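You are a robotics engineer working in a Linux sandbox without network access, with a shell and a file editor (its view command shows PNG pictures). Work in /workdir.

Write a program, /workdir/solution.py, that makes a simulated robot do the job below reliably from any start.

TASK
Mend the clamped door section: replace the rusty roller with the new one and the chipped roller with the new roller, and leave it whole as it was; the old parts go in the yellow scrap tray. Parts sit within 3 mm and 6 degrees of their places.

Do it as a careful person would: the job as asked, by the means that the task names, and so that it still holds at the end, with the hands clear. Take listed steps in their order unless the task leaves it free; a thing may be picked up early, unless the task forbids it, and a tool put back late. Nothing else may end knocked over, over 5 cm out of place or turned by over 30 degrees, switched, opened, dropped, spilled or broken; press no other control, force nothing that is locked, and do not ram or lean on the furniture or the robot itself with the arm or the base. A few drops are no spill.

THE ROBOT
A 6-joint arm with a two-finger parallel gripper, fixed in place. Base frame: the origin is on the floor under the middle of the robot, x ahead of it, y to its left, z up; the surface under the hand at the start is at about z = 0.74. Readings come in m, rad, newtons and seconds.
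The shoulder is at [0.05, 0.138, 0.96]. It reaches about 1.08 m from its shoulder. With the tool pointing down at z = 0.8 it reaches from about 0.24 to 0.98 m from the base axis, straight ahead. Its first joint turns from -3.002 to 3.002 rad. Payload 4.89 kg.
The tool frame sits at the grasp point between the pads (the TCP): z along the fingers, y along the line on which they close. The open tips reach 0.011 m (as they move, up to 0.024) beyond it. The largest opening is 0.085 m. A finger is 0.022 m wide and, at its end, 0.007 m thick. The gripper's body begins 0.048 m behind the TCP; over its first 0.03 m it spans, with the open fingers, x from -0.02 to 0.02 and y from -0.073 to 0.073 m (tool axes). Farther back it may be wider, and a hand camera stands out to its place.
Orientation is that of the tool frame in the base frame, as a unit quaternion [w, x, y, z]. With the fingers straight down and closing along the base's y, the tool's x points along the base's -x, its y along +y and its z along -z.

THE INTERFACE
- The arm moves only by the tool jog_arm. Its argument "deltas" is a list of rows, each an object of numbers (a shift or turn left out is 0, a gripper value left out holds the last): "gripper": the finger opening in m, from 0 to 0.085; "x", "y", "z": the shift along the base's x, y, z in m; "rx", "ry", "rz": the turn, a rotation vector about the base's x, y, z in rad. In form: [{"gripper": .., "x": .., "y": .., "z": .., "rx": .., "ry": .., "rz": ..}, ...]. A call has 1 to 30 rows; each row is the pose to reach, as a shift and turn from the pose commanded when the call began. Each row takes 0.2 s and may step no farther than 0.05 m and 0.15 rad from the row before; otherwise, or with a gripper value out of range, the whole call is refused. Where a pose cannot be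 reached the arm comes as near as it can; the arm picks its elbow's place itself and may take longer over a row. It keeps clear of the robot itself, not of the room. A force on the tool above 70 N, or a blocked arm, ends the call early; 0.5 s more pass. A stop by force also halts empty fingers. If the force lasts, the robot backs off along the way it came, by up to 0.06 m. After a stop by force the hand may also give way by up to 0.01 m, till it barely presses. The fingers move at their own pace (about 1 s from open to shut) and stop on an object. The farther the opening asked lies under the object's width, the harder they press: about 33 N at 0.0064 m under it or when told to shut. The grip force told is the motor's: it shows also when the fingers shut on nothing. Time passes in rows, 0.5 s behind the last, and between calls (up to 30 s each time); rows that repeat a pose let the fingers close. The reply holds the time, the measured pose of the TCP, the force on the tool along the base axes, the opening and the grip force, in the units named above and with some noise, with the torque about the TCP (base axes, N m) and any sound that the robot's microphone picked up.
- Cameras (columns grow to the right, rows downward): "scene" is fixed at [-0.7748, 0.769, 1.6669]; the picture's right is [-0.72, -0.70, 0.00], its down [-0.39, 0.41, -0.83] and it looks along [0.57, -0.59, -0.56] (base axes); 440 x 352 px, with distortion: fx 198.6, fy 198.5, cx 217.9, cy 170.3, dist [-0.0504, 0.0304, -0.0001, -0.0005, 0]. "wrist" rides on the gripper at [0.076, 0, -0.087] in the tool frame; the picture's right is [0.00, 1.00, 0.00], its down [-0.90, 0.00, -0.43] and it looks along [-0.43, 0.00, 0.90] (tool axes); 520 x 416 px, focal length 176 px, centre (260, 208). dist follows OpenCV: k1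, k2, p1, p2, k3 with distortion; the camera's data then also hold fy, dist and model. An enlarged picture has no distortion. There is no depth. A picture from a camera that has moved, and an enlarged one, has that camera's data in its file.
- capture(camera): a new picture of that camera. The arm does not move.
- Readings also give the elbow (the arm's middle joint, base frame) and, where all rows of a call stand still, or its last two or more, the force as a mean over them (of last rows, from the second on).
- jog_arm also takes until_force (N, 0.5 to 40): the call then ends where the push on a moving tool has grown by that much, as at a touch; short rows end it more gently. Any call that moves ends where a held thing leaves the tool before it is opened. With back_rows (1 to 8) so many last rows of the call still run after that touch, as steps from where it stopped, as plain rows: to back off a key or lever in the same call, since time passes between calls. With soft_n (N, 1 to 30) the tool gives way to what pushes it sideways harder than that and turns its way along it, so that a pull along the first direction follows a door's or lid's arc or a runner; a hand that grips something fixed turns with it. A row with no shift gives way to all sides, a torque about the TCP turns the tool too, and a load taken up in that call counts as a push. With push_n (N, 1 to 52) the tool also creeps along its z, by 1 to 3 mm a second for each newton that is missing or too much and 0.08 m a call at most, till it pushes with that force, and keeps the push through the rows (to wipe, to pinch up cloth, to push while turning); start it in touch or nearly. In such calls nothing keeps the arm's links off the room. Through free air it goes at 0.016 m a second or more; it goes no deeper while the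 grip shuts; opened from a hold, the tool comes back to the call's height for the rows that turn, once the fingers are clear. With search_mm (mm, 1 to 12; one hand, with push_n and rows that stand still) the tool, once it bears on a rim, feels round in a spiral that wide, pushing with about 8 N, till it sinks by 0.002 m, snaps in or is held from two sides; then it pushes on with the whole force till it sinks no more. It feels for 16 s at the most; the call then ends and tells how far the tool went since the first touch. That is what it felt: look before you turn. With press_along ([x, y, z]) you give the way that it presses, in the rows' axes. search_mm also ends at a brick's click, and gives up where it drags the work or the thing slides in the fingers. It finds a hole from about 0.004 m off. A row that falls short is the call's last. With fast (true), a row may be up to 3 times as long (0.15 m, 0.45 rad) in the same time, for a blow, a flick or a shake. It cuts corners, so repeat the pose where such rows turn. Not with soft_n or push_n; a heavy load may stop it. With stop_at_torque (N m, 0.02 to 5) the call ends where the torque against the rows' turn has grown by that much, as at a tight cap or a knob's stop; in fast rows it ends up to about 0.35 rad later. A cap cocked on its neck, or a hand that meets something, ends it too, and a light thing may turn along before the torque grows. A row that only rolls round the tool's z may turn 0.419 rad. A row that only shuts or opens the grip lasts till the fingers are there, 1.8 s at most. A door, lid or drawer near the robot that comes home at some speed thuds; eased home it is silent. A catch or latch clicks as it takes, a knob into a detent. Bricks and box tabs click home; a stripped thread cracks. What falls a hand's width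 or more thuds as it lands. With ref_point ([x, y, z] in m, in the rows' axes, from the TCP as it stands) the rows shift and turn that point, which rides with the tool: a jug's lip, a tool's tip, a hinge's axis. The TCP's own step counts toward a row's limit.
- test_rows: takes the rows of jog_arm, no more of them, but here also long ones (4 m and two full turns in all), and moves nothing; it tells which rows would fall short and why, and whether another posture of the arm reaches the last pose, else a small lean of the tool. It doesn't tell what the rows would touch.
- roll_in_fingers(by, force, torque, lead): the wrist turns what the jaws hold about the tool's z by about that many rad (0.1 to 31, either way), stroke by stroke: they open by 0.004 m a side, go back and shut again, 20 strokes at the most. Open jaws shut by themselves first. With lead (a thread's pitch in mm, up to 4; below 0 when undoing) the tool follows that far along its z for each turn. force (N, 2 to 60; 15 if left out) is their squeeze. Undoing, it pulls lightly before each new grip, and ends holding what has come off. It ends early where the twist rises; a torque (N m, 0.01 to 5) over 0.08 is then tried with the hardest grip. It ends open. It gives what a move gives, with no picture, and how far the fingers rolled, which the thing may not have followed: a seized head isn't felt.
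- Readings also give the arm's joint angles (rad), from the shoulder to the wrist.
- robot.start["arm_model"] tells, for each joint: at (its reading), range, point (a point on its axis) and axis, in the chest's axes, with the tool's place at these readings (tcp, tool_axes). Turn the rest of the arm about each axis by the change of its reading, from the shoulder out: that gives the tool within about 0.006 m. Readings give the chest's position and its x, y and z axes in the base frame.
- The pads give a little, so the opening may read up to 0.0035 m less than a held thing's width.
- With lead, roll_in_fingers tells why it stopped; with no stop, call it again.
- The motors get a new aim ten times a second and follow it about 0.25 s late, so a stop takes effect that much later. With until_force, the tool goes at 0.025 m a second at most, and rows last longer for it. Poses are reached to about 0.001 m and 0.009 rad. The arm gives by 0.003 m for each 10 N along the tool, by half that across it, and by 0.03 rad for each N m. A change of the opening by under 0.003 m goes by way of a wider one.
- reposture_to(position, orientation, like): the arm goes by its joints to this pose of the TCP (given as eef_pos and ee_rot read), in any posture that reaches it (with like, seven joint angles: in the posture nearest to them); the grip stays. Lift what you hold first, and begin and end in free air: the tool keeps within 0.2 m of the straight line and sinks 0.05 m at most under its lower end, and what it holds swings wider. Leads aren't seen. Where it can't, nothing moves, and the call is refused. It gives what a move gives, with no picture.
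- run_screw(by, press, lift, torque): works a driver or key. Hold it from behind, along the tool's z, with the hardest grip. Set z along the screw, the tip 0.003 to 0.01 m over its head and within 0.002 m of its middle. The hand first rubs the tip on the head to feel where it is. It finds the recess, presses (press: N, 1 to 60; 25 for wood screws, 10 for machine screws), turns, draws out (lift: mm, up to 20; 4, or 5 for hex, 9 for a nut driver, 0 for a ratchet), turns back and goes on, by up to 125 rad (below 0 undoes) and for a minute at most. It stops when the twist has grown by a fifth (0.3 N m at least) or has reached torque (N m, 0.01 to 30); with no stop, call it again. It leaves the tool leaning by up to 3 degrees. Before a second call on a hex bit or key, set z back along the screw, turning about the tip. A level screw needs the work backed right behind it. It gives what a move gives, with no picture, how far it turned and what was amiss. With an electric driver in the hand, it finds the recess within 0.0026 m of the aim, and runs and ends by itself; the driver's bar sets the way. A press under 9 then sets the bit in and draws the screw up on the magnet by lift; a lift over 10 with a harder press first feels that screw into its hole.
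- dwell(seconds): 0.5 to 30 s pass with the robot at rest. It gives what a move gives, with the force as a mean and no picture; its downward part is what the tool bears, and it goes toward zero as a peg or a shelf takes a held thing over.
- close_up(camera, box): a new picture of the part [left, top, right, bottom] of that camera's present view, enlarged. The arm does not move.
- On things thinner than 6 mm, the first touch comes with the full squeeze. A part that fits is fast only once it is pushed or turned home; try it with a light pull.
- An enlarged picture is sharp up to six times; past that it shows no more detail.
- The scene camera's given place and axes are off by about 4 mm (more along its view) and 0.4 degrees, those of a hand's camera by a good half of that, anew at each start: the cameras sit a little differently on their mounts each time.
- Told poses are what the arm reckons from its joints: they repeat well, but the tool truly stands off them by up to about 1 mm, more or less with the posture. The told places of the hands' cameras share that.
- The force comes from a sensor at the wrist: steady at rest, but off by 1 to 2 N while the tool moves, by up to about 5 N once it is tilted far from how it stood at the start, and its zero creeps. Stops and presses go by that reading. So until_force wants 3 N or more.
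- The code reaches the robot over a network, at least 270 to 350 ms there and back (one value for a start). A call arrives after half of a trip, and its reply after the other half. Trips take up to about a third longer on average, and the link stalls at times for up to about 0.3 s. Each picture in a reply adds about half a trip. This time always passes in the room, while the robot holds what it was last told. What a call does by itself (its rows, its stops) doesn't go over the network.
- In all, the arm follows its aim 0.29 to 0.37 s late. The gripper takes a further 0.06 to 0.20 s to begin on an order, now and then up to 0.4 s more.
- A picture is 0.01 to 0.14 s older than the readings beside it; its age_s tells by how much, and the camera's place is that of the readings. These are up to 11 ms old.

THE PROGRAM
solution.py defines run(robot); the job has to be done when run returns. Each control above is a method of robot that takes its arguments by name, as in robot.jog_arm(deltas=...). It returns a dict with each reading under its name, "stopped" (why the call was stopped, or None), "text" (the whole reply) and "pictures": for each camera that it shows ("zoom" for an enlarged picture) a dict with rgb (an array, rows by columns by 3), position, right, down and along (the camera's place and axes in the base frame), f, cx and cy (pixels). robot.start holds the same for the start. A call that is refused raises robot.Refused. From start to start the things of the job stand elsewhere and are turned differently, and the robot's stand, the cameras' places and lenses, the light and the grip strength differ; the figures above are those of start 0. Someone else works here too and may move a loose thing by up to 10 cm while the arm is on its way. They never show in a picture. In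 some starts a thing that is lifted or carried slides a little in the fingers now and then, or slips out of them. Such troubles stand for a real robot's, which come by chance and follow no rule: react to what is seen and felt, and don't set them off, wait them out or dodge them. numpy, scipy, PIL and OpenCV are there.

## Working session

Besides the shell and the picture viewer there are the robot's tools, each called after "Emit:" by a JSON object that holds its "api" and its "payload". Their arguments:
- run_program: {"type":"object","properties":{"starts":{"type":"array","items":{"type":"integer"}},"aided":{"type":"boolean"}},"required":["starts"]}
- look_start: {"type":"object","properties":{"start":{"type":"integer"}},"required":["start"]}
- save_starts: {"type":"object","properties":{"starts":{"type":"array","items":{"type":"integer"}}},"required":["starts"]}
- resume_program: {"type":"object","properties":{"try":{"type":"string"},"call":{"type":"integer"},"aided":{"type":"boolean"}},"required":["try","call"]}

Start 0 reads:
clock: 0.0
eef_pos: [0.5345, 0.1681, 1.0499]
ee_rot: [0.0, 0.0, 1.0, 0.0]
force: [0.0, 0.0, 0.0]
torque: [0.0, 0.0, 0.0]
gripper_width: 0.0851
finger_force: 0.1
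joint angles: [0.072, 0.01, 0.0, 1.799, 1.81, 1.571, 0.072]
elbow: [0.064, 0.0069, 1.3851]
chest position: [0.0, -0.0002, 0.96]
chest axes: [[1.0, 0.0, 0.0], [0.0, 1.0, 0.0], [0.0, 0.0, 1.0]]
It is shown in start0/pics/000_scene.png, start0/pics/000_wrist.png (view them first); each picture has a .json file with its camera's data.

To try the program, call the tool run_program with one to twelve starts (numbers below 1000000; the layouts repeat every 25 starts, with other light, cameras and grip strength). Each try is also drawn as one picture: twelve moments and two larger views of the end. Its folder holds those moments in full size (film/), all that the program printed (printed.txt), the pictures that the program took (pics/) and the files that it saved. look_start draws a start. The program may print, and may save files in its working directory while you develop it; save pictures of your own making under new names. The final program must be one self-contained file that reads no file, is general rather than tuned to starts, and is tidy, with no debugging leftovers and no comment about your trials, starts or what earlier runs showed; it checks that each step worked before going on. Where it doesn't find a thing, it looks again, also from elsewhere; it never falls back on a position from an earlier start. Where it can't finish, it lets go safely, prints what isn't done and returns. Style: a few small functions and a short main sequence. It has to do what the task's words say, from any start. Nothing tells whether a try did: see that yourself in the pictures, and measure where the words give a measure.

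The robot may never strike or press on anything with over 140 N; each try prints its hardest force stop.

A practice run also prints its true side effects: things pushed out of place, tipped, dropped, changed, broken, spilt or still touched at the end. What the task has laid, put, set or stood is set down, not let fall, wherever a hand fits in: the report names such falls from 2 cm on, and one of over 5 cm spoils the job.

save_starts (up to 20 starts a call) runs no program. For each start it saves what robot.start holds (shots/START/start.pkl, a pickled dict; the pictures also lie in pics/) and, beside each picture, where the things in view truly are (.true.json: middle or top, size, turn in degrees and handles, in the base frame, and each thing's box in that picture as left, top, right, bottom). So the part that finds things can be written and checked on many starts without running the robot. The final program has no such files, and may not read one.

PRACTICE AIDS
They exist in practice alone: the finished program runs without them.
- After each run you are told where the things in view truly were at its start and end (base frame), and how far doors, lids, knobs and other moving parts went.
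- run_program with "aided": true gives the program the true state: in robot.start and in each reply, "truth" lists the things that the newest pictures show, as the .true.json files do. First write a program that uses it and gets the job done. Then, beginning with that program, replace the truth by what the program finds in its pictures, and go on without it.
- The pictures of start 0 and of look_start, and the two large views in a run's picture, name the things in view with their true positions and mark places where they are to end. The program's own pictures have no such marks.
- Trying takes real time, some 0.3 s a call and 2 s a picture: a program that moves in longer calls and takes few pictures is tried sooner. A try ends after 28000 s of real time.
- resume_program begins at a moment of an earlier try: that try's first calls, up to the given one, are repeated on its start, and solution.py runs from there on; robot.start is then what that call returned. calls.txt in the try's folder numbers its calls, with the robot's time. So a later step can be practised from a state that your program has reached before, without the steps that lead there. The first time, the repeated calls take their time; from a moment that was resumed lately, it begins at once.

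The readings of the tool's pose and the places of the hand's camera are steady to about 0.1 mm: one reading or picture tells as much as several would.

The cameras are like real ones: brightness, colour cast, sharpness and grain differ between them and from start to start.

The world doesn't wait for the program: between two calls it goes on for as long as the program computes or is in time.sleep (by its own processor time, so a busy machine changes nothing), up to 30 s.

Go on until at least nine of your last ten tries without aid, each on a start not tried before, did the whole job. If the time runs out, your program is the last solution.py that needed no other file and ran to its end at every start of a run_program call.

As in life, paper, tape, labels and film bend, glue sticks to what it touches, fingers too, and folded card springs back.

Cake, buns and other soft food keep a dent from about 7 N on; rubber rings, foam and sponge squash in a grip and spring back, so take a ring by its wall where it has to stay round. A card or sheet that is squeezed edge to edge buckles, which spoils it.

```bash
cd /workdir; ls -laR . | head -50; cat start0/pics/*.json
```

```text
.:
total 16
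drwxr-xr-x  4 agent agent 4096 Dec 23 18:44 .
drwxr-xr-x 22 root  root  4096 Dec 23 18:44 ..
drwxr-xr-x  2 agent agent 4096 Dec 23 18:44 pics
drwxr-xr-x  3 agent agent 4096 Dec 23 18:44 start0

./pics:
total 8
drwxr-xr-x 2 agent agent 4096 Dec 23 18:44 .
drwxr-xr-x 4 agent agent 4096 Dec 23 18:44 ..

./start0:
total 12
drwxr-xr-x 3 agent agent 4096 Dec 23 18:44 .
drwxr-xr-x 4 agent agent 4096 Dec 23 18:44 ..
drwxr-xr-x 2 agent agent 4096 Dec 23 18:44 pics

./start0/pics:
total 500
drwxr-xr-x 2 agent agent   4096 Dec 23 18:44 .
drwxr-xr-x 3 agent agent   4096 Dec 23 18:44 ..
-rw-r--r-- 1 agent agent    278 Jan  1  1970 000_scene.json
-rw-r--r-- 1 agent agent 191562 Jan  1  1970 000_scene.png
-rw-r--r-- 1 agent agent    191 Jan  1  1970 000_wrist.json
-rw-r--r-- 1 agent agent 301948 Jan  1  1970 000_wrist.png
{"position": [-0.7748, 0.769, 1.6669], "right": [-0.7178, -0.6962, 0.0], "down": [-0.3932, 0.4054, -0.8253], "along": [0.5746, -0.5924, -0.5648], "f": 198.6, "cx": 217.9, "cy": 170.3, "fy": 198.5, "dist": [-0.0504, 0.0304, -0.0001, -0.0005, 0], "model": "radial", "age_s": 0.09}{"position": [0.4587, 0.1678, 1.1377], "right": [-0.0, 1.0, 0.0006], "down": [0.9024, -0.0002, 0.431], "along": [0.431, 0.0006, -0.9024], "f": 175.5, "cx": 260.0, "cy": 208.0, "age_s": 0.026}
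```

View /workdir/start0/pics/000_scene.png

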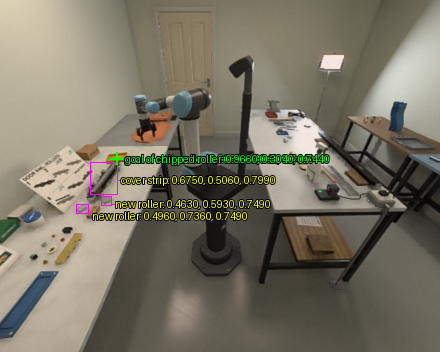

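View /workdir/start0/pics/000_wrist.png

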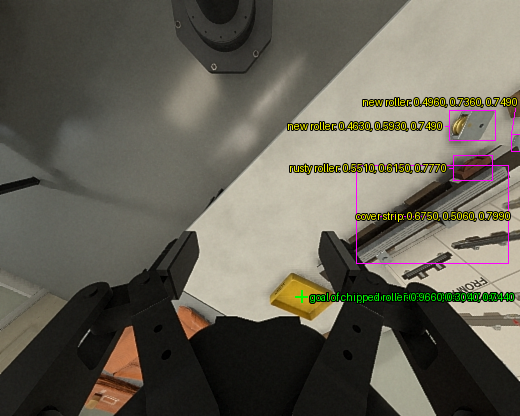

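Emit:
{"api": "save_starts", "payload": {"starts": [0,1,2,3,4,5,6,7,8,9,10,11]}}

```text
shots/0: start.pkl, pics/000_scene.true.json, pics/000_wrist.true.json
shots/1: start.pkl, pics/000_scene.true.json, pics/000_wrist.true.json
shots/2: start.pkl, pics/000_scene.true.json, pics/000_wrist.true.json
shots/3: start.pkl, pics/000_scene.true.json, pics/000_wrist.true.json
shots/4: start.pkl, pics/000_scene.true.json, pics/000_wrist.true.json
shots/5: start.pkl, pics/000_scene.true.json, pics/000_wrist.true.json
shots/6: start.pkl, pics/000_scene.true.json, pics/000_wrist.true.json
shots/7: start.pkl, pics/000_scene.true.json, pics/000_wrist.true.json
shots/8: start.pkl, pics/000_scene.true.json, pics/000_wrist.true.json
shots/9: start.pkl, pics/000_scene.true.json, pics/000_wrist.true.json
shots/10: start.pkl, pics/000_scene.true.json, pics/000_wrist.true.json
shots/11: start.pkl, pics/000_scene.true.json, pics/000_wrist.true.json
```

Emit:
{"api": "look_start", "payload": {"start": 1}}

```text
clock: 0.0
eef_pos: [0.6184, 0.0368, 1.0227]
ee_rot: [0.0, 0.0, 1.0, 0.0]
force: [0.0, 0.0, 0.0]
torque: [0.0, 0.0, 0.0]
gripper_width: 0.0851
finger_force: 0.0
joint angles: [-0.176, 0.162, 0.0, 1.705, 1.868, 1.571, -0.176]
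elbow: [0.1291, -0.0048, 1.3789]
chest position: [0.0002, 0.0001, 0.9601]
chest axes: [[1.0, 0.0004, 0.0], [-0.0004, 1.0, 0.0], [0.0, 0.0, 1.0]]
pictures: runs/002_start1/pics/000_scene.png, runs/002_start1/pics/000_wrist.png
```

```bash
cd /workdir; for i in 0 1 2; do echo == $i; cat shots/$i/pics/000_scene.true.json; echo; cat shots/$i/pics/000_wrist.true.json; echo; done; python3 -c "
import pickle
d=pickle.load(open('shots/0/start.pkl','rb'))
for k,v in d.items():
    if k=='pictures':
        for c,p in v.items(): print(c,{a:(b if a!='rgb' else b.shape) for a,b in p.items()})
    else: print(k,v)
"; nproc; free -g; python3 -V; pip list 2>/dev/null
```

```text
== 0
{"time_s": 0.0, "things": [{"name": "new roller", "centre": [0.463, 0.593, 0.749], "size": [0.052, 0.045, 0.019], "yaw": -2.0, "tilt": 0, "foot_top_z": [0.74, 0.759], "box": [101, 196, 111, 205]}, {"name": "new roller", "centre": [0.496, 0.736, 0.749], "size": [0.052, 0.045, 0.019], "yaw": 108.0, "tilt": 0, "foot_top_z": [0.74, 0.759], "box": [76, 204, 88, 213]}, {"name": "cover strip", "centre": [0.675, 0.506, 0.799], "size": [0.38, 0.024, 0.014], "yaw": -45.0, "tilt": 0, "foot_top_z": [0.792, 0.806], "box": [90, 162, 117, 194]}, {"name": "rusty roller", "centre": [0.551, 0.615, 0.777], "size": [0.052, 0.045, 0.019], "yaw": -45.0, "tilt": 0, "foot_top_z": [0.768, 0.787]}, {"name": "yellow scrap tray", "top": [0.966, 0.304, 0.744], "size": [0.12, 0.16], "yaw": -31.0}]}
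{"time_s": 0.0, "things": [{"name": "new roller", "centre": [0.463, 0.593, 0.749], "size": [0.052, 0.045, 0.019], "yaw": -2.0, "tilt": 0, "foot_top_z": [0.74, 0.759], "box": [449, 110, 495, 140]}, {"name": "new roller", "centre": [0.496, 0.736, 0.749], "size": [0.052, 0.045, 0.019], "yaw": 108.0, "tilt": 0, "foot_top_z": [0.74, 0.759], "box": [511, 134, 520, 151]}, {"name": "cover strip", "centre": [0.675, 0.506, 0.799], "size": [0.38, 0.024, 0.014], "yaw": -45.0, "tilt": 0, "foot_top_z": [0.792, 0.806], "box": [356, 165, 508, 263]}, {"name": "rusty roller", "centre": [0.551, 0.615, 0.777], "size": [0.052, 0.045, 0.019], "yaw": -45.0, "tilt": 0, "foot_top_z": [0.768, 0.787], "box": [453, 155, 492, 180]}, {"name": "yellow scrap tray", "top": [0.966, 0.304, 0.744], "size": [0.12, 0.16], "yaw": -31.0}]}
== 1
{"time_s": 0.0, "things": [{"name": "new roller", "centre": [0.464, 0.772, 0.749], "size": [0.052, 0.045, 0.019], "yaw": 149.0, "tilt": 0, "foot_top_z": [0.74, 0.759], "box": [83, 204, 93, 213]}, {"name": "new roller", "centre": [0.563, 0.753, 0.749], "size": [0.052, 0.045, 0.019], "yaw": -135.0, "tilt": 0, "foot_top_z": [0.74, 0.759], "box": [80, 196, 91, 203]}, {"name": "cover strip", "centre": [0.64, 0.541, 0.799], "size": [0.38, 0.024, 0.014], "yaw": -45.0, "tilt": 0, "foot_top_z": [0.792, 0.806], "box": [96, 163, 121, 194]}, {"name": "chipped roller", "centre": [0.749, 0.417, 0.777], "size": [0.052, 0.045, 0.019], "yaw": -45.0, "tilt": 0, "foot_top_z": [0.768, 0.787]}, {"name": "yellow scrap tray", "top": [0.944, 0.396, 0.744], "size": [0.12, 0.16], "yaw": -50.0}]}
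{"time_s": 0.0, "things": [{"name": "new roller", "centre": [0.464, 0.772, 0.749], "size": [0.052, 0.045, 0.019], "yaw": 149.0, "tilt": 0, "foot_top_z": [0.74, 0.759]}, {"name": "new roller", "centre": [0.563, 0.753, 0.749], "size": [0.052, 0.045, 0.019], "yaw": -135.0, "tilt": 0, "foot_top_z": [0.74, 0.759]}, {"name": "cover strip", "centre": [0.64, 0.541, 0.799], "size": [0.38, 0.024, 0.014], "yaw": -45.0, "tilt": 0, "foot_top_z": [0.792, 0.806], "box": [425, 180, 520, 247]}, {"name": "chipped roller", "centre": [0.749, 0.417, 0.777], "size": [0.052, 0.045, 0.019], "yaw": -45.0, "tilt": 0, "foot_top_z": [0.768, 0.787], "box": [411, 211, 445, 234]}, {"name": "yellow scrap tray", "top": [0.944, 0.396, 0.744], "size": [0.12, 0.16], "yaw": -50.0}]}
== 2
{"time_s": 0.0, "things": [{"name": "new roller", "centre": [0.708, 0.649, 0.749], "size": [0.052, 0.045, 0.019], "yaw": 87.0, "tilt": 0, "foot_top_z": [0.74, 0.759], "box": [343, 155, 351, 161]}, {"name": "new roller", "centre": [0.555, 0.708, 0.749], "size": [0.052, 0.045, 0.019], "yaw": -154.0, "tilt": 0, "foot_top_z": [0.74, 0.759], "box": [330, 146, 336, 151]}, {"name": "cover strip", "centre": [0.711, 0.4, 0.799], "size": [0.38, 0.024, 0.014], "yaw": -45.0, "tilt": 0, "foot_top_z": [0.792, 0.806], "box": [326, 152, 349, 182]}, {"name": "chipped roller", "centre": [0.82, 0.275, 0.777], "size": [0.052, 0.045, 0.019], "yaw": -45.0, "tilt": 0, "foot_top_z": [0.768, 0.787]}, {"name": "yellow scrap tray", "top": [0.905, 0.134, 0.744], "size": [0.12, 0.16], "yaw": -73.0}]}
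{"time_s": 0.0, "things": [{"name": "new roller", "centre": [0.708, 0.649, 0.749], "size": [0.052, 0.045, 0.019], "yaw": 87.0, "tilt": 0, "foot_top_z": [0.74, 0.759]}, {"name": "new roller", "centre": [0.555, 0.708, 0.749], "size": [0.052, 0.045, 0.019], "yaw": -154.0, "tilt": 0, "foot_top_z": [0.74, 0.759], "box": [384, 227, 407, 249]}, {"name": "cover strip", "centre": [0.711, 0.4, 0.799], "size": [0.38, 0.024, 0.014], "yaw": -45.0, "tilt": 0, "foot_top_z": [0.792, 0.806], "box": [246, 263, 325, 320]}, {"name": "chipped roller", "centre": [0.82, 0.275, 0.777], "size": [0.052, 0.045, 0.019], "yaw": -45.0, "tilt": 0, "foot_top_z": [0.768, 0.787], "box": [241, 297, 256, 311]}, {"name": "yellow scrap tray", "top": [0.905, 0.134, 0.744], "size": [0.12, 0.16], "yaw": -73.0}]}
stopped None
text clock: 0.0
eef_pos: [0.5345, 0.1681, 1.0499]
ee_rot: [0.0, 0.0, 1.0, 0.0]
force: [0.0, 0.0, 0.0]
torque: [0.0, 0.0, 0.0]
gripper_width: 0.0851
finger_force: 0.1
joint angles: [0.072, 0.01, 0.0, 1.799, 1.81, 1.571, 0.072]
elbow: [0.064, 0.0069, 1.3851]
chest position: [0.0, -0.0002, 0.96]
chest axes: [[1.0, 0.0, 0.0], [0.0, 1.0, 0.0], [0.0, 0.0, 1.0]]
clock 0.0
eef_pos [0.5345, 0.1681, 1.0499]
ee_rot [0.0, 0.0, 1.0, 0.0]
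force [0.0, 0.0, 0.0]
torque [0.0, 0.0, 0.0]
gripper_width 0.0851
finger_force 0.1
joint angles [0.072, 0.01, 0.0, 1.799, 1.81, 1.571, 0.072]
elbow [0.064, 0.0069, 1.3851]
chest position [0.0, -0.0002, 0.96]
chest axes [[1.0, 0.0, 0.0], [0.0, 1.0, 0.0], [0.0, 0.0, 1.0]]
scene {'position': array([-0.7748,  0.769 ,  1.6669]), 'right': array([-0.7178, -0.6962,  0.    ]), 'down': array([-0.3932,  0.4054, -0.8253]), 'along': array([ 0.5746, -0.5924, -0.5648]), 'f': 198.6, 'cx': 217.9, 'cy': 170.3, 'fy': 198.5, 'dist': array([-0.0504,  0.0304, -0.0001, -0.0005,  0.    ]), 'model': 'radial', 'age_s': 0.09, 'rgb': (352, 440, 3)}
wrist {'position': array([0.4587, 0.1678, 1.1377]), 'right': array([-0.e+00,  1.e+00,  6.e-04]), 'down': array([ 9.024e-01, -2.000e-04,  4.310e-01]), 'along': array([ 4.310e-01,  6.000e-04, -9.024e-01]), 'f': 175.5, 'cx': 260.0, 'cy': 208.0, 'age_s': 0.026, 'rgb': (416, 520, 3)}
arm_model {'at': [0.07121, 0.01082, 0.0, 1.79961, 1.81043, 1.5708, 0.07156], 'range': [[-2.96706, 2.96706], [-1.65806, 1.95477], [0.0, 0.0], [0.03491, 2.86234], [-1.15192, 4.76475], [-2.96706, 2.96706], [-3.05433, 3.05433]], 'point': [[0.06, 0.0, 0.0], [0.0502, 0.1376, 0.0], [0.0502, 0.1376, 0.0], [0.0641, 0.0073, 0.425], [0.4439, 0.0344, 0.3319], [0.4349, 0.1611, 0.3319], [0.5346, 0.1682, 0.2319]], 'axis': [[0.0, 0.0, 1.0], [-0.0712, 0.9975, 0.0], [0.0, 0.0, 0.0], [-0.0712, 0.9975, 0.0], [0.0712, -0.9975, 0.0], [-0.9975, -0.0712, 0.0], [0.0, 0.0001, -1.0]], 'slides': [False, False, False, False, False, False, False], 'tcp': [0.5346, 0.1682, 0.0899], 'tool_axes': [[-1.0, 0.0002, 0.0], [0.0002, 1.0, 0.0001], [0.0, 0.0001, -1.0]]}
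2
               total        used        free      shared  buff/cache   available
Mem:               3           0           3           0           0           3
Swap:              0           0           0
Python 3.13.15
```

View /workdir/runs/002_start1/pics/000_wrist.png

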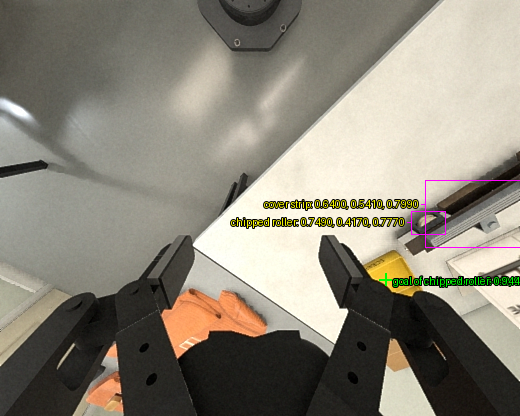

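View /workdir/runs/002_start1/pics/000_scene.png

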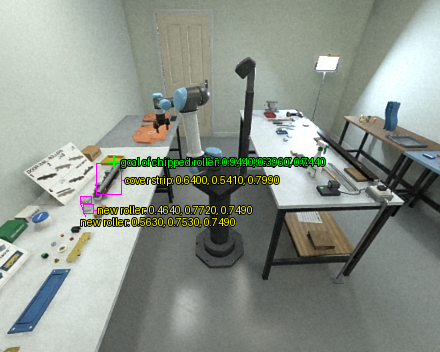

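```bash
cd /workdir; mkdir -p v; cat > mont.py <<'E'
import sys, cv2, numpy as np
def mont(files, out, cols=3, scale=1.0):
    ims=[cv2.imread(f) if isinstance(f,str) else f for f in files]
    ims=[cv2.resize(i,None,fx=scale,fy=scale,interpolation=cv2.INTER_CUBIC if scale>1 else cv2.INTER_AREA) for i in ims]
    h=max(i.shape[0] for i in ims); w=max(i.shape[1] for i in ims)
    rows=(len(ims)+cols-1)//cols
    M=np.zeros((rows*h,cols*w,3),np.uint8)
    for k,i in enumerate(ims):
        M[k//cols*h:k//cols*h+i.shape[0],k%cols*w:k%cols*w+i.shape[1]]=i
    cv2.imwrite(out,M)
if __name__=='__main__':
    mont(sys.argv[4:],sys.argv[1],int(sys.argv[2]),float(sys.argv[3]))
E
python3 mont.py v/m.png 4 0.9 $(for i in 0 1 2 3 4 5 6 7 8 9 10 11; do echo shots/$i/pics/000_wrist.png; done)
python3 mont.py v/m2.png 4 1 $(for i in 0 1 2 3 4 5 6 7 8 9 10 11; do echo shots/$i/pics/000_scene.png; done)
python3 - <<'E'
import json,pickle
for i in range(12):
    d=pickle.load(open(f'/workdir/shots/{i}/start.pkl','rb'))
    print(i,d['eef_pos'],d['ee_rot'],d['chest position'],d['arm_model']['point'][1], d['pictures']['scene']['position'])
    for t in json.load(open(f'/workdir/shots/{i}/pics/000_scene.true.json'))['things']:
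        print('   ',t['name'],t.get('centre',t.get('top')),t['yaw'],t['size'])
E
```

```text
0 [0.5345, 0.1681, 1.0499] [0.0, 0.0, 1.0, 0.0] [0.0, -0.0002, 0.96] [0.0502, 0.1376, 0.0] [-0.7748  0.769   1.6669]
    new roller [0.463, 0.593, 0.749] -2.0 [0.052, 0.045, 0.019]
    new roller [0.496, 0.736, 0.749] 108.0 [0.052, 0.045, 0.019]
    cover strip [0.675, 0.506, 0.799] -45.0 [0.38, 0.024, 0.014]
    rusty roller [0.551, 0.615, 0.777] -45.0 [0.052, 0.045, 0.019]
    yellow scrap tray [0.966, 0.304, 0.744] -31.0 [0.12, 0.16]
1 [0.6184, 0.0368, 1.0227] [0.0, 0.0, 1.0, 0.0] [0.0002, 0.0001, 0.9601] [0.0842, 0.1359, 0.0] [-0.7959  0.8727  1.6687]
    new roller [0.464, 0.772, 0.749] 149.0 [0.052, 0.045, 0.019]
    new roller [0.563, 0.753, 0.749] -135.0 [0.052, 0.045, 0.019]
    cover strip [0.64, 0.541, 0.799] -45.0 [0.38, 0.024, 0.014]
    chipped roller [0.749, 0.417, 0.777] -45.0 [0.052, 0.045, 0.019]
    yellow scrap tray [0.944, 0.396, 0.744] -50.0 [0.12, 0.16]
2 [0.3231, 0.3046, 1.0964] [-0.001, 0.0, 1.0, -0.001] [0.0001, -0.0002, 0.96] [-0.0085, 0.1198, 0.0] [ 1.2189 -1.4776  2.0082]
    new roller [0.708, 0.649, 0.749] 87.0 [0.052, 0.045, 0.019]
    new roller [0.555, 0.708, 0.749] -154.0 [0.052, 0.045, 0.019]
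    cover strip [0.711, 0.4, 0.799] -45.0 [0.38, 0.024, 0.014]
    chipped roller [0.82, 0.275, 0.777] -45.0 [0.052, 0.045, 0.019]
    yellow scrap tray [0.905, 0.134, 0.744] -73.0 [0.12, 0.16]
3 [0.4331, 0.2297, 1.1022] [0.0, 0.0, 1.0, 0.0] [-0.0001, -0.0, 0.9599] [0.027, 0.134, 0.0] [-0.1933  0.9287  2.0686]
    new roller [0.537, 0.772, 0.749] -79.0 [0.052, 0.045, 0.019]
    new roller [0.436, 0.483, 0.749] 179.0 [0.052, 0.045, 0.019]
    cover strip [0.605, 0.576, 0.799] -45.0 [0.38, 0.024, 0.014]
    rusty roller [0.48, 0.686, 0.777] -45.0 [0.052, 0.045, 0.019]
    yellow scrap tray [0.763, 0.297, 0.744] -17.0 [0.12, 0.16]
4 [0.581, -0.0058, 1.0975] [0.001, 0.0, 1.0, 0.0] [-0.0, -0.0002, 0.9599] [0.097, 0.1329, 0.0] [-0.5062  0.755   1.9804]
    new roller [0.307, 0.488, 0.749] 160.0 [0.052, 0.045, 0.019]
    new roller [0.582, 0.343, 0.749] 106.0 [0.052, 0.045, 0.019]
    cover strip [0.604, 0.506, 0.799] -45.0 [0.38, 0.024, 0.014]
    rusty roller [0.48, 0.615, 0.777] -45.0 [0.052, 0.045, 0.019]
    chipped roller [0.714, 0.382, 0.777] -45.0 [0.052, 0.045, 0.019]
    yellow scrap tray [0.802, 0.268, 0.744] -50.0 [0.12, 0.16]
5 [0.4072, 0.4303, 1.0024] [-0.001, 0.001, 1.0, 0.0] [0.0001, 0.0002, 0.96] [-0.0231, 0.1101, 0.0] [-1.7429  0.3472  1.3439]
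    new roller [0.375, 0.719, 0.749] -152.0 [0.052, 0.045, 0.019]
    new roller [0.495, 0.712, 0.749] 150.0 [0.052, 0.045, 0.019]
    cover strip [0.605, 0.435, 0.799] -45.0 [0.38, 0.024, 0.014]
    rusty roller [0.48, 0.544, 0.777] -45.0 [0.052, 0.045, 0.019]
    chipped roller [0.714, 0.311, 0.777] -45.0 [0.052, 0.045, 0.019]
    yellow scrap tray [0.899, 0.233, 0.744] -6.0 [0.12, 0.16]Traceback (most recent call last):
  File "<stdin>", line 6, in <module>
KeyError: 'yaw'
```

View /workdir/v/m.png

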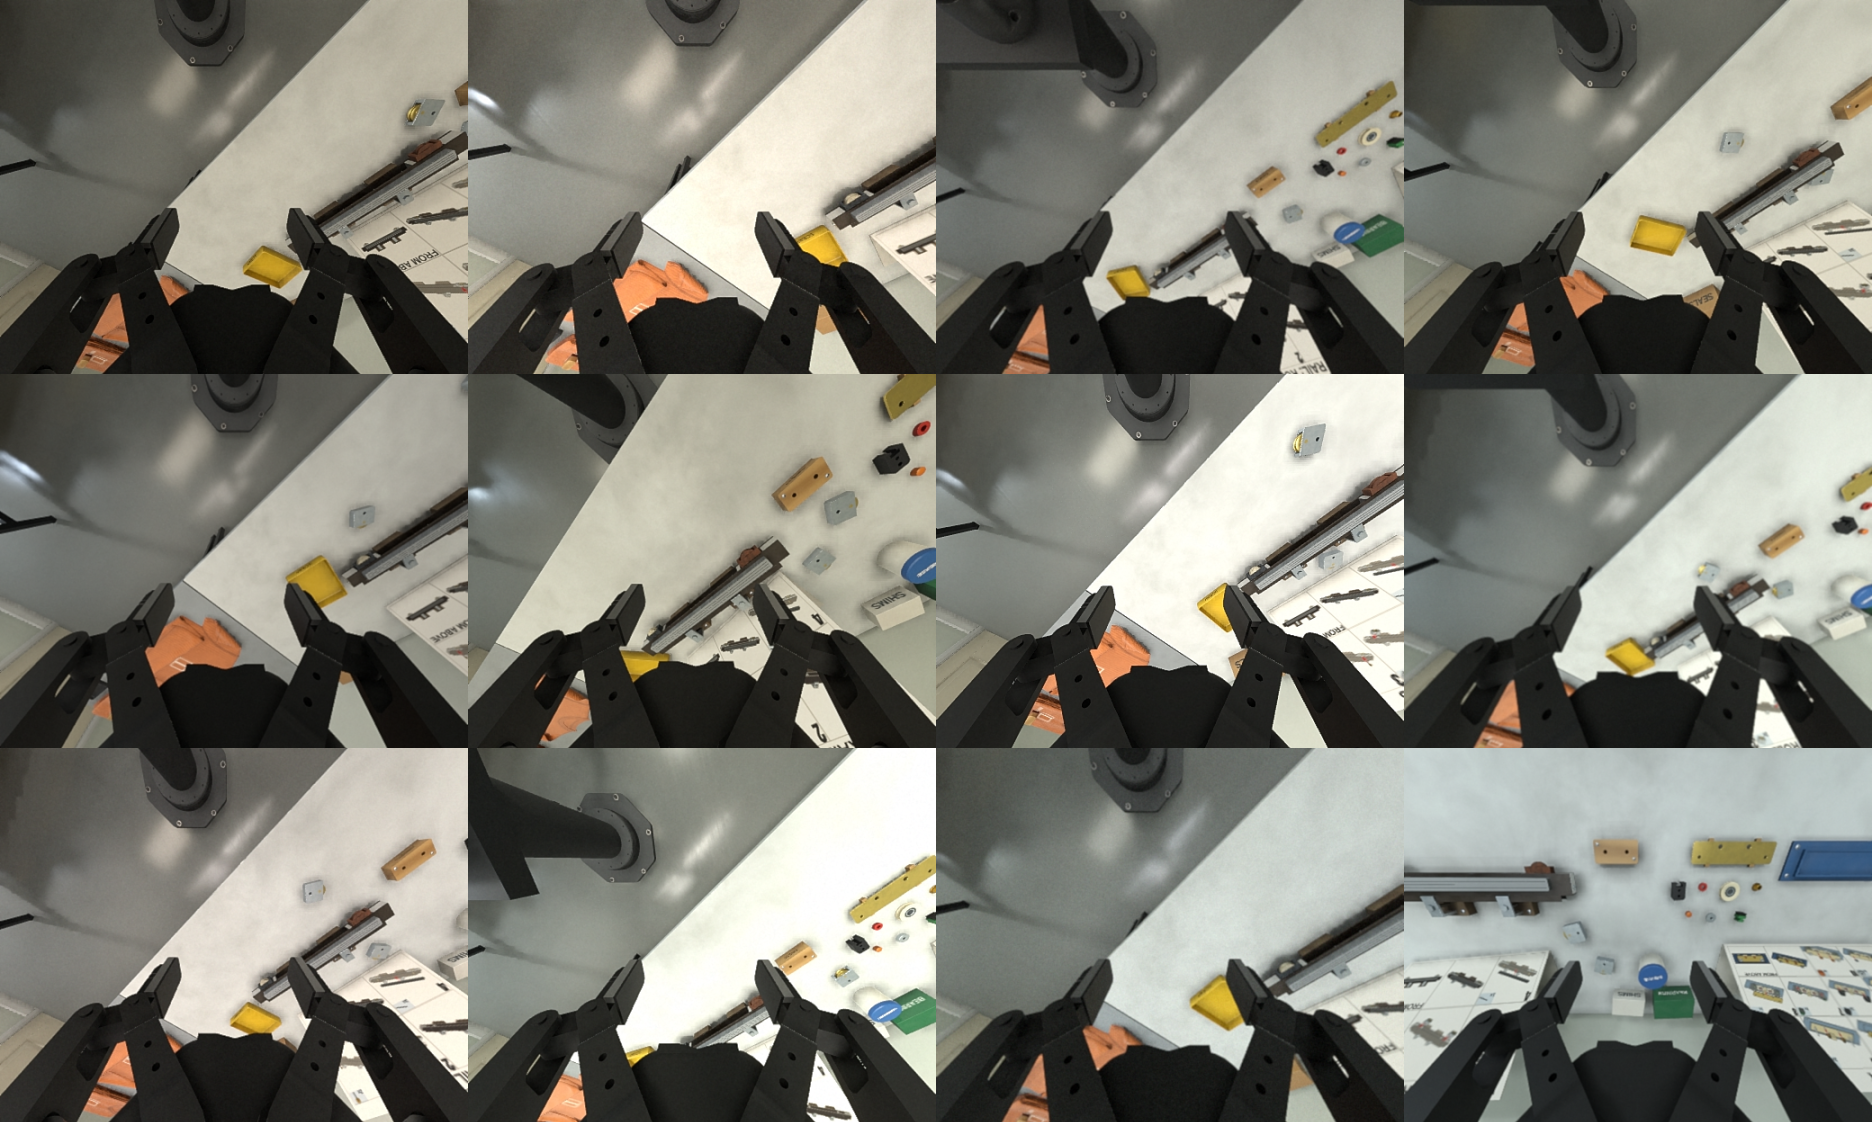

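View /workdir/v/m2.png

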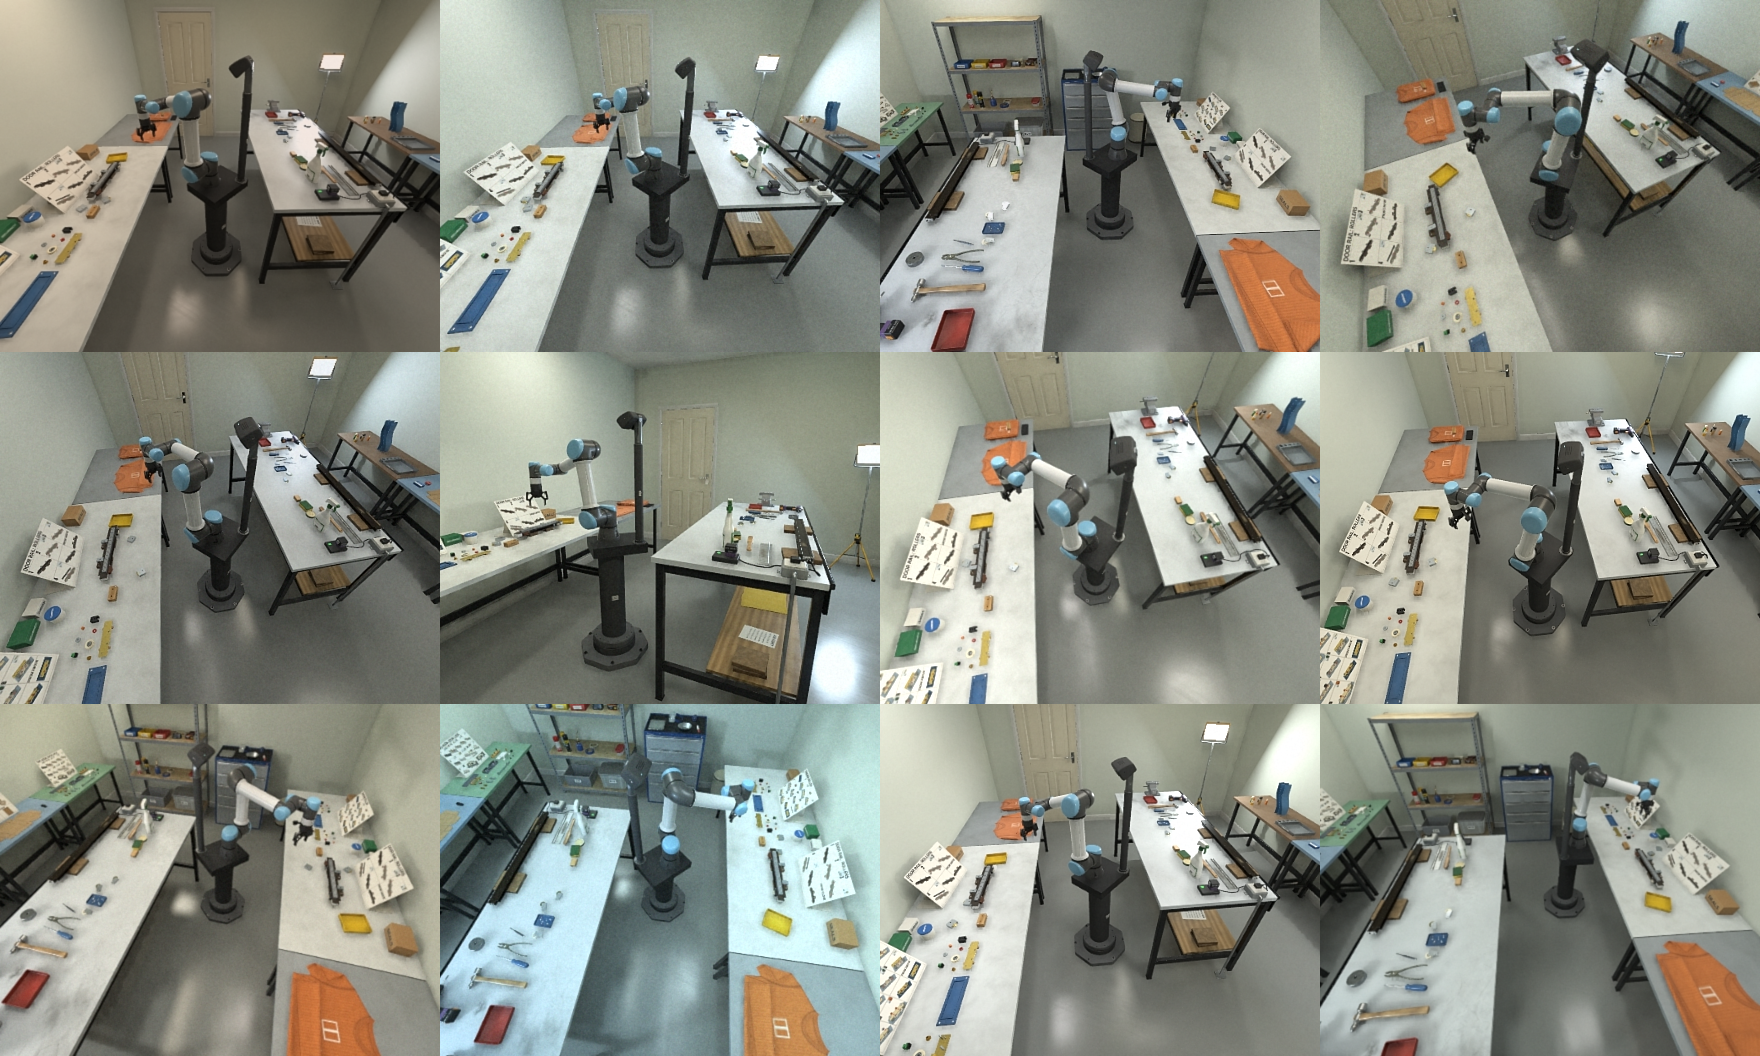

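Emit:
{"api": "save_starts", "payload": {"starts": [12,13,14,15,16,17,18,19,20,21,22,23,24]}}

```text
shots/12: start.pkl, pics/000_scene.true.json, pics/000_wrist.true.json
shots/13: start.pkl, pics/000_scene.true.json, pics/000_wrist.true.json
shots/14: start.pkl, pics/000_scene.true.json, pics/000_wrist.true.json
shots/15: start.pkl, pics/000_scene.true.json, pics/000_wrist.true.json
shots/16: start.pkl, pics/000_scene.true.json, pics/000_wrist.true.json
shots/17: start.pkl, pics/000_scene.true.json, pics/000_wrist.true.json
shots/18: start.pkl, pics/000_scene.true.json, pics/000_wrist.true.json
shots/19: start.pkl, pics/000_scene.true.json, pics/000_wrist.true.json
shots/20: start.pkl, pics/000_scene.true.json, pics/000_wrist.true.json
shots/21: start.pkl, pics/000_scene.true.json, pics/000_wrist.true.json
shots/22: start.pkl, pics/000_scene.true.json, pics/000_wrist.true.json
shots/23: start.pkl, pics/000_scene.true.json, pics/000_wrist.true.json
shots/24: start.pkl, pics/000_scene.true.json, pics/000_wrist.true.json
```

```bash
cd /workdir; python3 - <<'E'
import json,pickle
for i in range(25):
    d=pickle.load(open(f'/workdir/shots/{i}/start.pkl','rb'))
    print(i,d['eef_pos'],d['ee_rot'],d['chest position'],d['joint angles'], d['pictures']['scene']['position'])
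    seen=[]
    for c in ('scene','wrist'):
      for t in json.load(open(f'/workdir/shots/{i}/pics/000_{c}.true.json'))['things']:
        t.pop('box',None)
        if t in seen: continue
        seen.append(t)
        print('   ',t['name'],t.get('centre',t.get('top')),t.get('yaw'),t.get('tilt'), '' if t['size'] in ([0.052, 0.045, 0.019],[0.38, 0.024, 0.014],[0.12, 0.16]) else t['size'])
E
```

```text
0 [0.5345, 0.1681, 1.0499] [0.0, 0.0, 1.0, 0.0] [0.0, -0.0002, 0.96] [0.072, 0.01, 0.0, 1.799, 1.81, 1.571, 0.072] [-0.7748  0.769   1.6669]
    new roller [0.463, 0.593, 0.749] -2.0 0 
    new roller [0.496, 0.736, 0.749] 108.0 0 
    cover strip [0.675, 0.506, 0.799] -45.0 0 
    rusty roller [0.551, 0.615, 0.777] -45.0 0 
    yellow scrap tray [0.966, 0.304, 0.744] -31.0 None 
1 [0.6184, 0.0368, 1.0227] [0.0, 0.0, 1.0, 0.0] [0.0002, 0.0001, 0.9601] [-0.176, 0.162, 0.0, 1.705, 1.868, 1.571, -0.176] [-0.7959  0.8727  1.6687]
    new roller [0.464, 0.772, 0.749] 149.0 0 
    new roller [0.563, 0.753, 0.749] -135.0 0 
    cover strip [0.64, 0.541, 0.799] -45.0 0 
    chipped roller [0.749, 0.417, 0.777] -45.0 0 
    yellow scrap tray [0.944, 0.396, 0.744] -50.0 None 
2 [0.3231, 0.3046, 1.0964] [-0.001, 0.0, 1.0, -0.001] [0.0001, -0.0002, 0.96] [0.52, -0.264, 0.0, 1.915, 1.649, 1.571, 0.518] [ 1.2189 -1.4776  2.0082]
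    new roller [0.708, 0.649, 0.749] 87.0 0 
    new roller [0.555, 0.708, 0.749] -154.0 0 
    cover strip [0.711, 0.4, 0.799] -45.0 0 
    chipped roller [0.82, 0.275, 0.777] -45.0 0 
    yellow scrap tray [0.905, 0.134, 0.744] -73.0 None 
3 [0.4331, 0.2297, 1.1022] [0.0, 0.0, 1.0, 0.0] [-0.0001, -0.0, 0.9599] [0.241, -0.173, 0.0, 1.833, 1.658, 1.571, 0.241] [-0.1933  0.9287  2.0686]
    new roller [0.537, 0.772, 0.749] -79.0 0 
    new roller [0.436, 0.483, 0.749] 179.0 0 
    cover strip [0.605, 0.576, 0.799] -45.0 0 
    rusty roller [0.48, 0.686, 0.777] -45.0 0 
    yellow scrap tray [0.763, 0.297, 0.744] -17.0 None 
4 [0.581, -0.0058, 1.0975] [0.001, 0.0, 1.0, 0.0] [-0.0, -0.0002, 0.9599] [-0.272, 0.033, 0.0, 1.655, 1.688, 1.571, -0.272] [-0.5062  0.755   1.9804]
    new roller [0.307, 0.488, 0.749] 160.0 0 
    new roller [0.582, 0.343, 0.749] 106.0 0 
    cover strip [0.604, 0.506, 0.799] -45.0 0 
    rusty roller [0.48, 0.615, 0.777] -45.0 0 
    chipped roller [0.714, 0.382, 0.777] -45.0 0 
    yellow scrap tray [0.802, 0.268, 0.744] -50.0 None 
5 [0.4072, 0.4303, 1.0024] [-0.001, 0.001, 1.0, 0.0] [0.0001, 0.0002, 0.96] [0.646, 0.162, 0.0, 1.759, 1.92, 1.571, 0.648] [-1.7429  0.3472  1.3439]
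    new roller [0.375, 0.719, 0.749] -152.0 0 
    new roller [0.495, 0.712, 0.749] 150.0 0 
    cover strip [0.605, 0.435, 0.799] -45.0 0 
    rusty roller [0.48, 0.544, 0.777] -45.0 0 
    chipped roller [0.714, 0.311, 0.777] -45.0 0 
    yellow scrap tray [0.899, 0.233, 0.744] -6.0 None Traceback (most recent call last):
  File "<stdin>", line 11, in <module>
KeyError: 'size'
```

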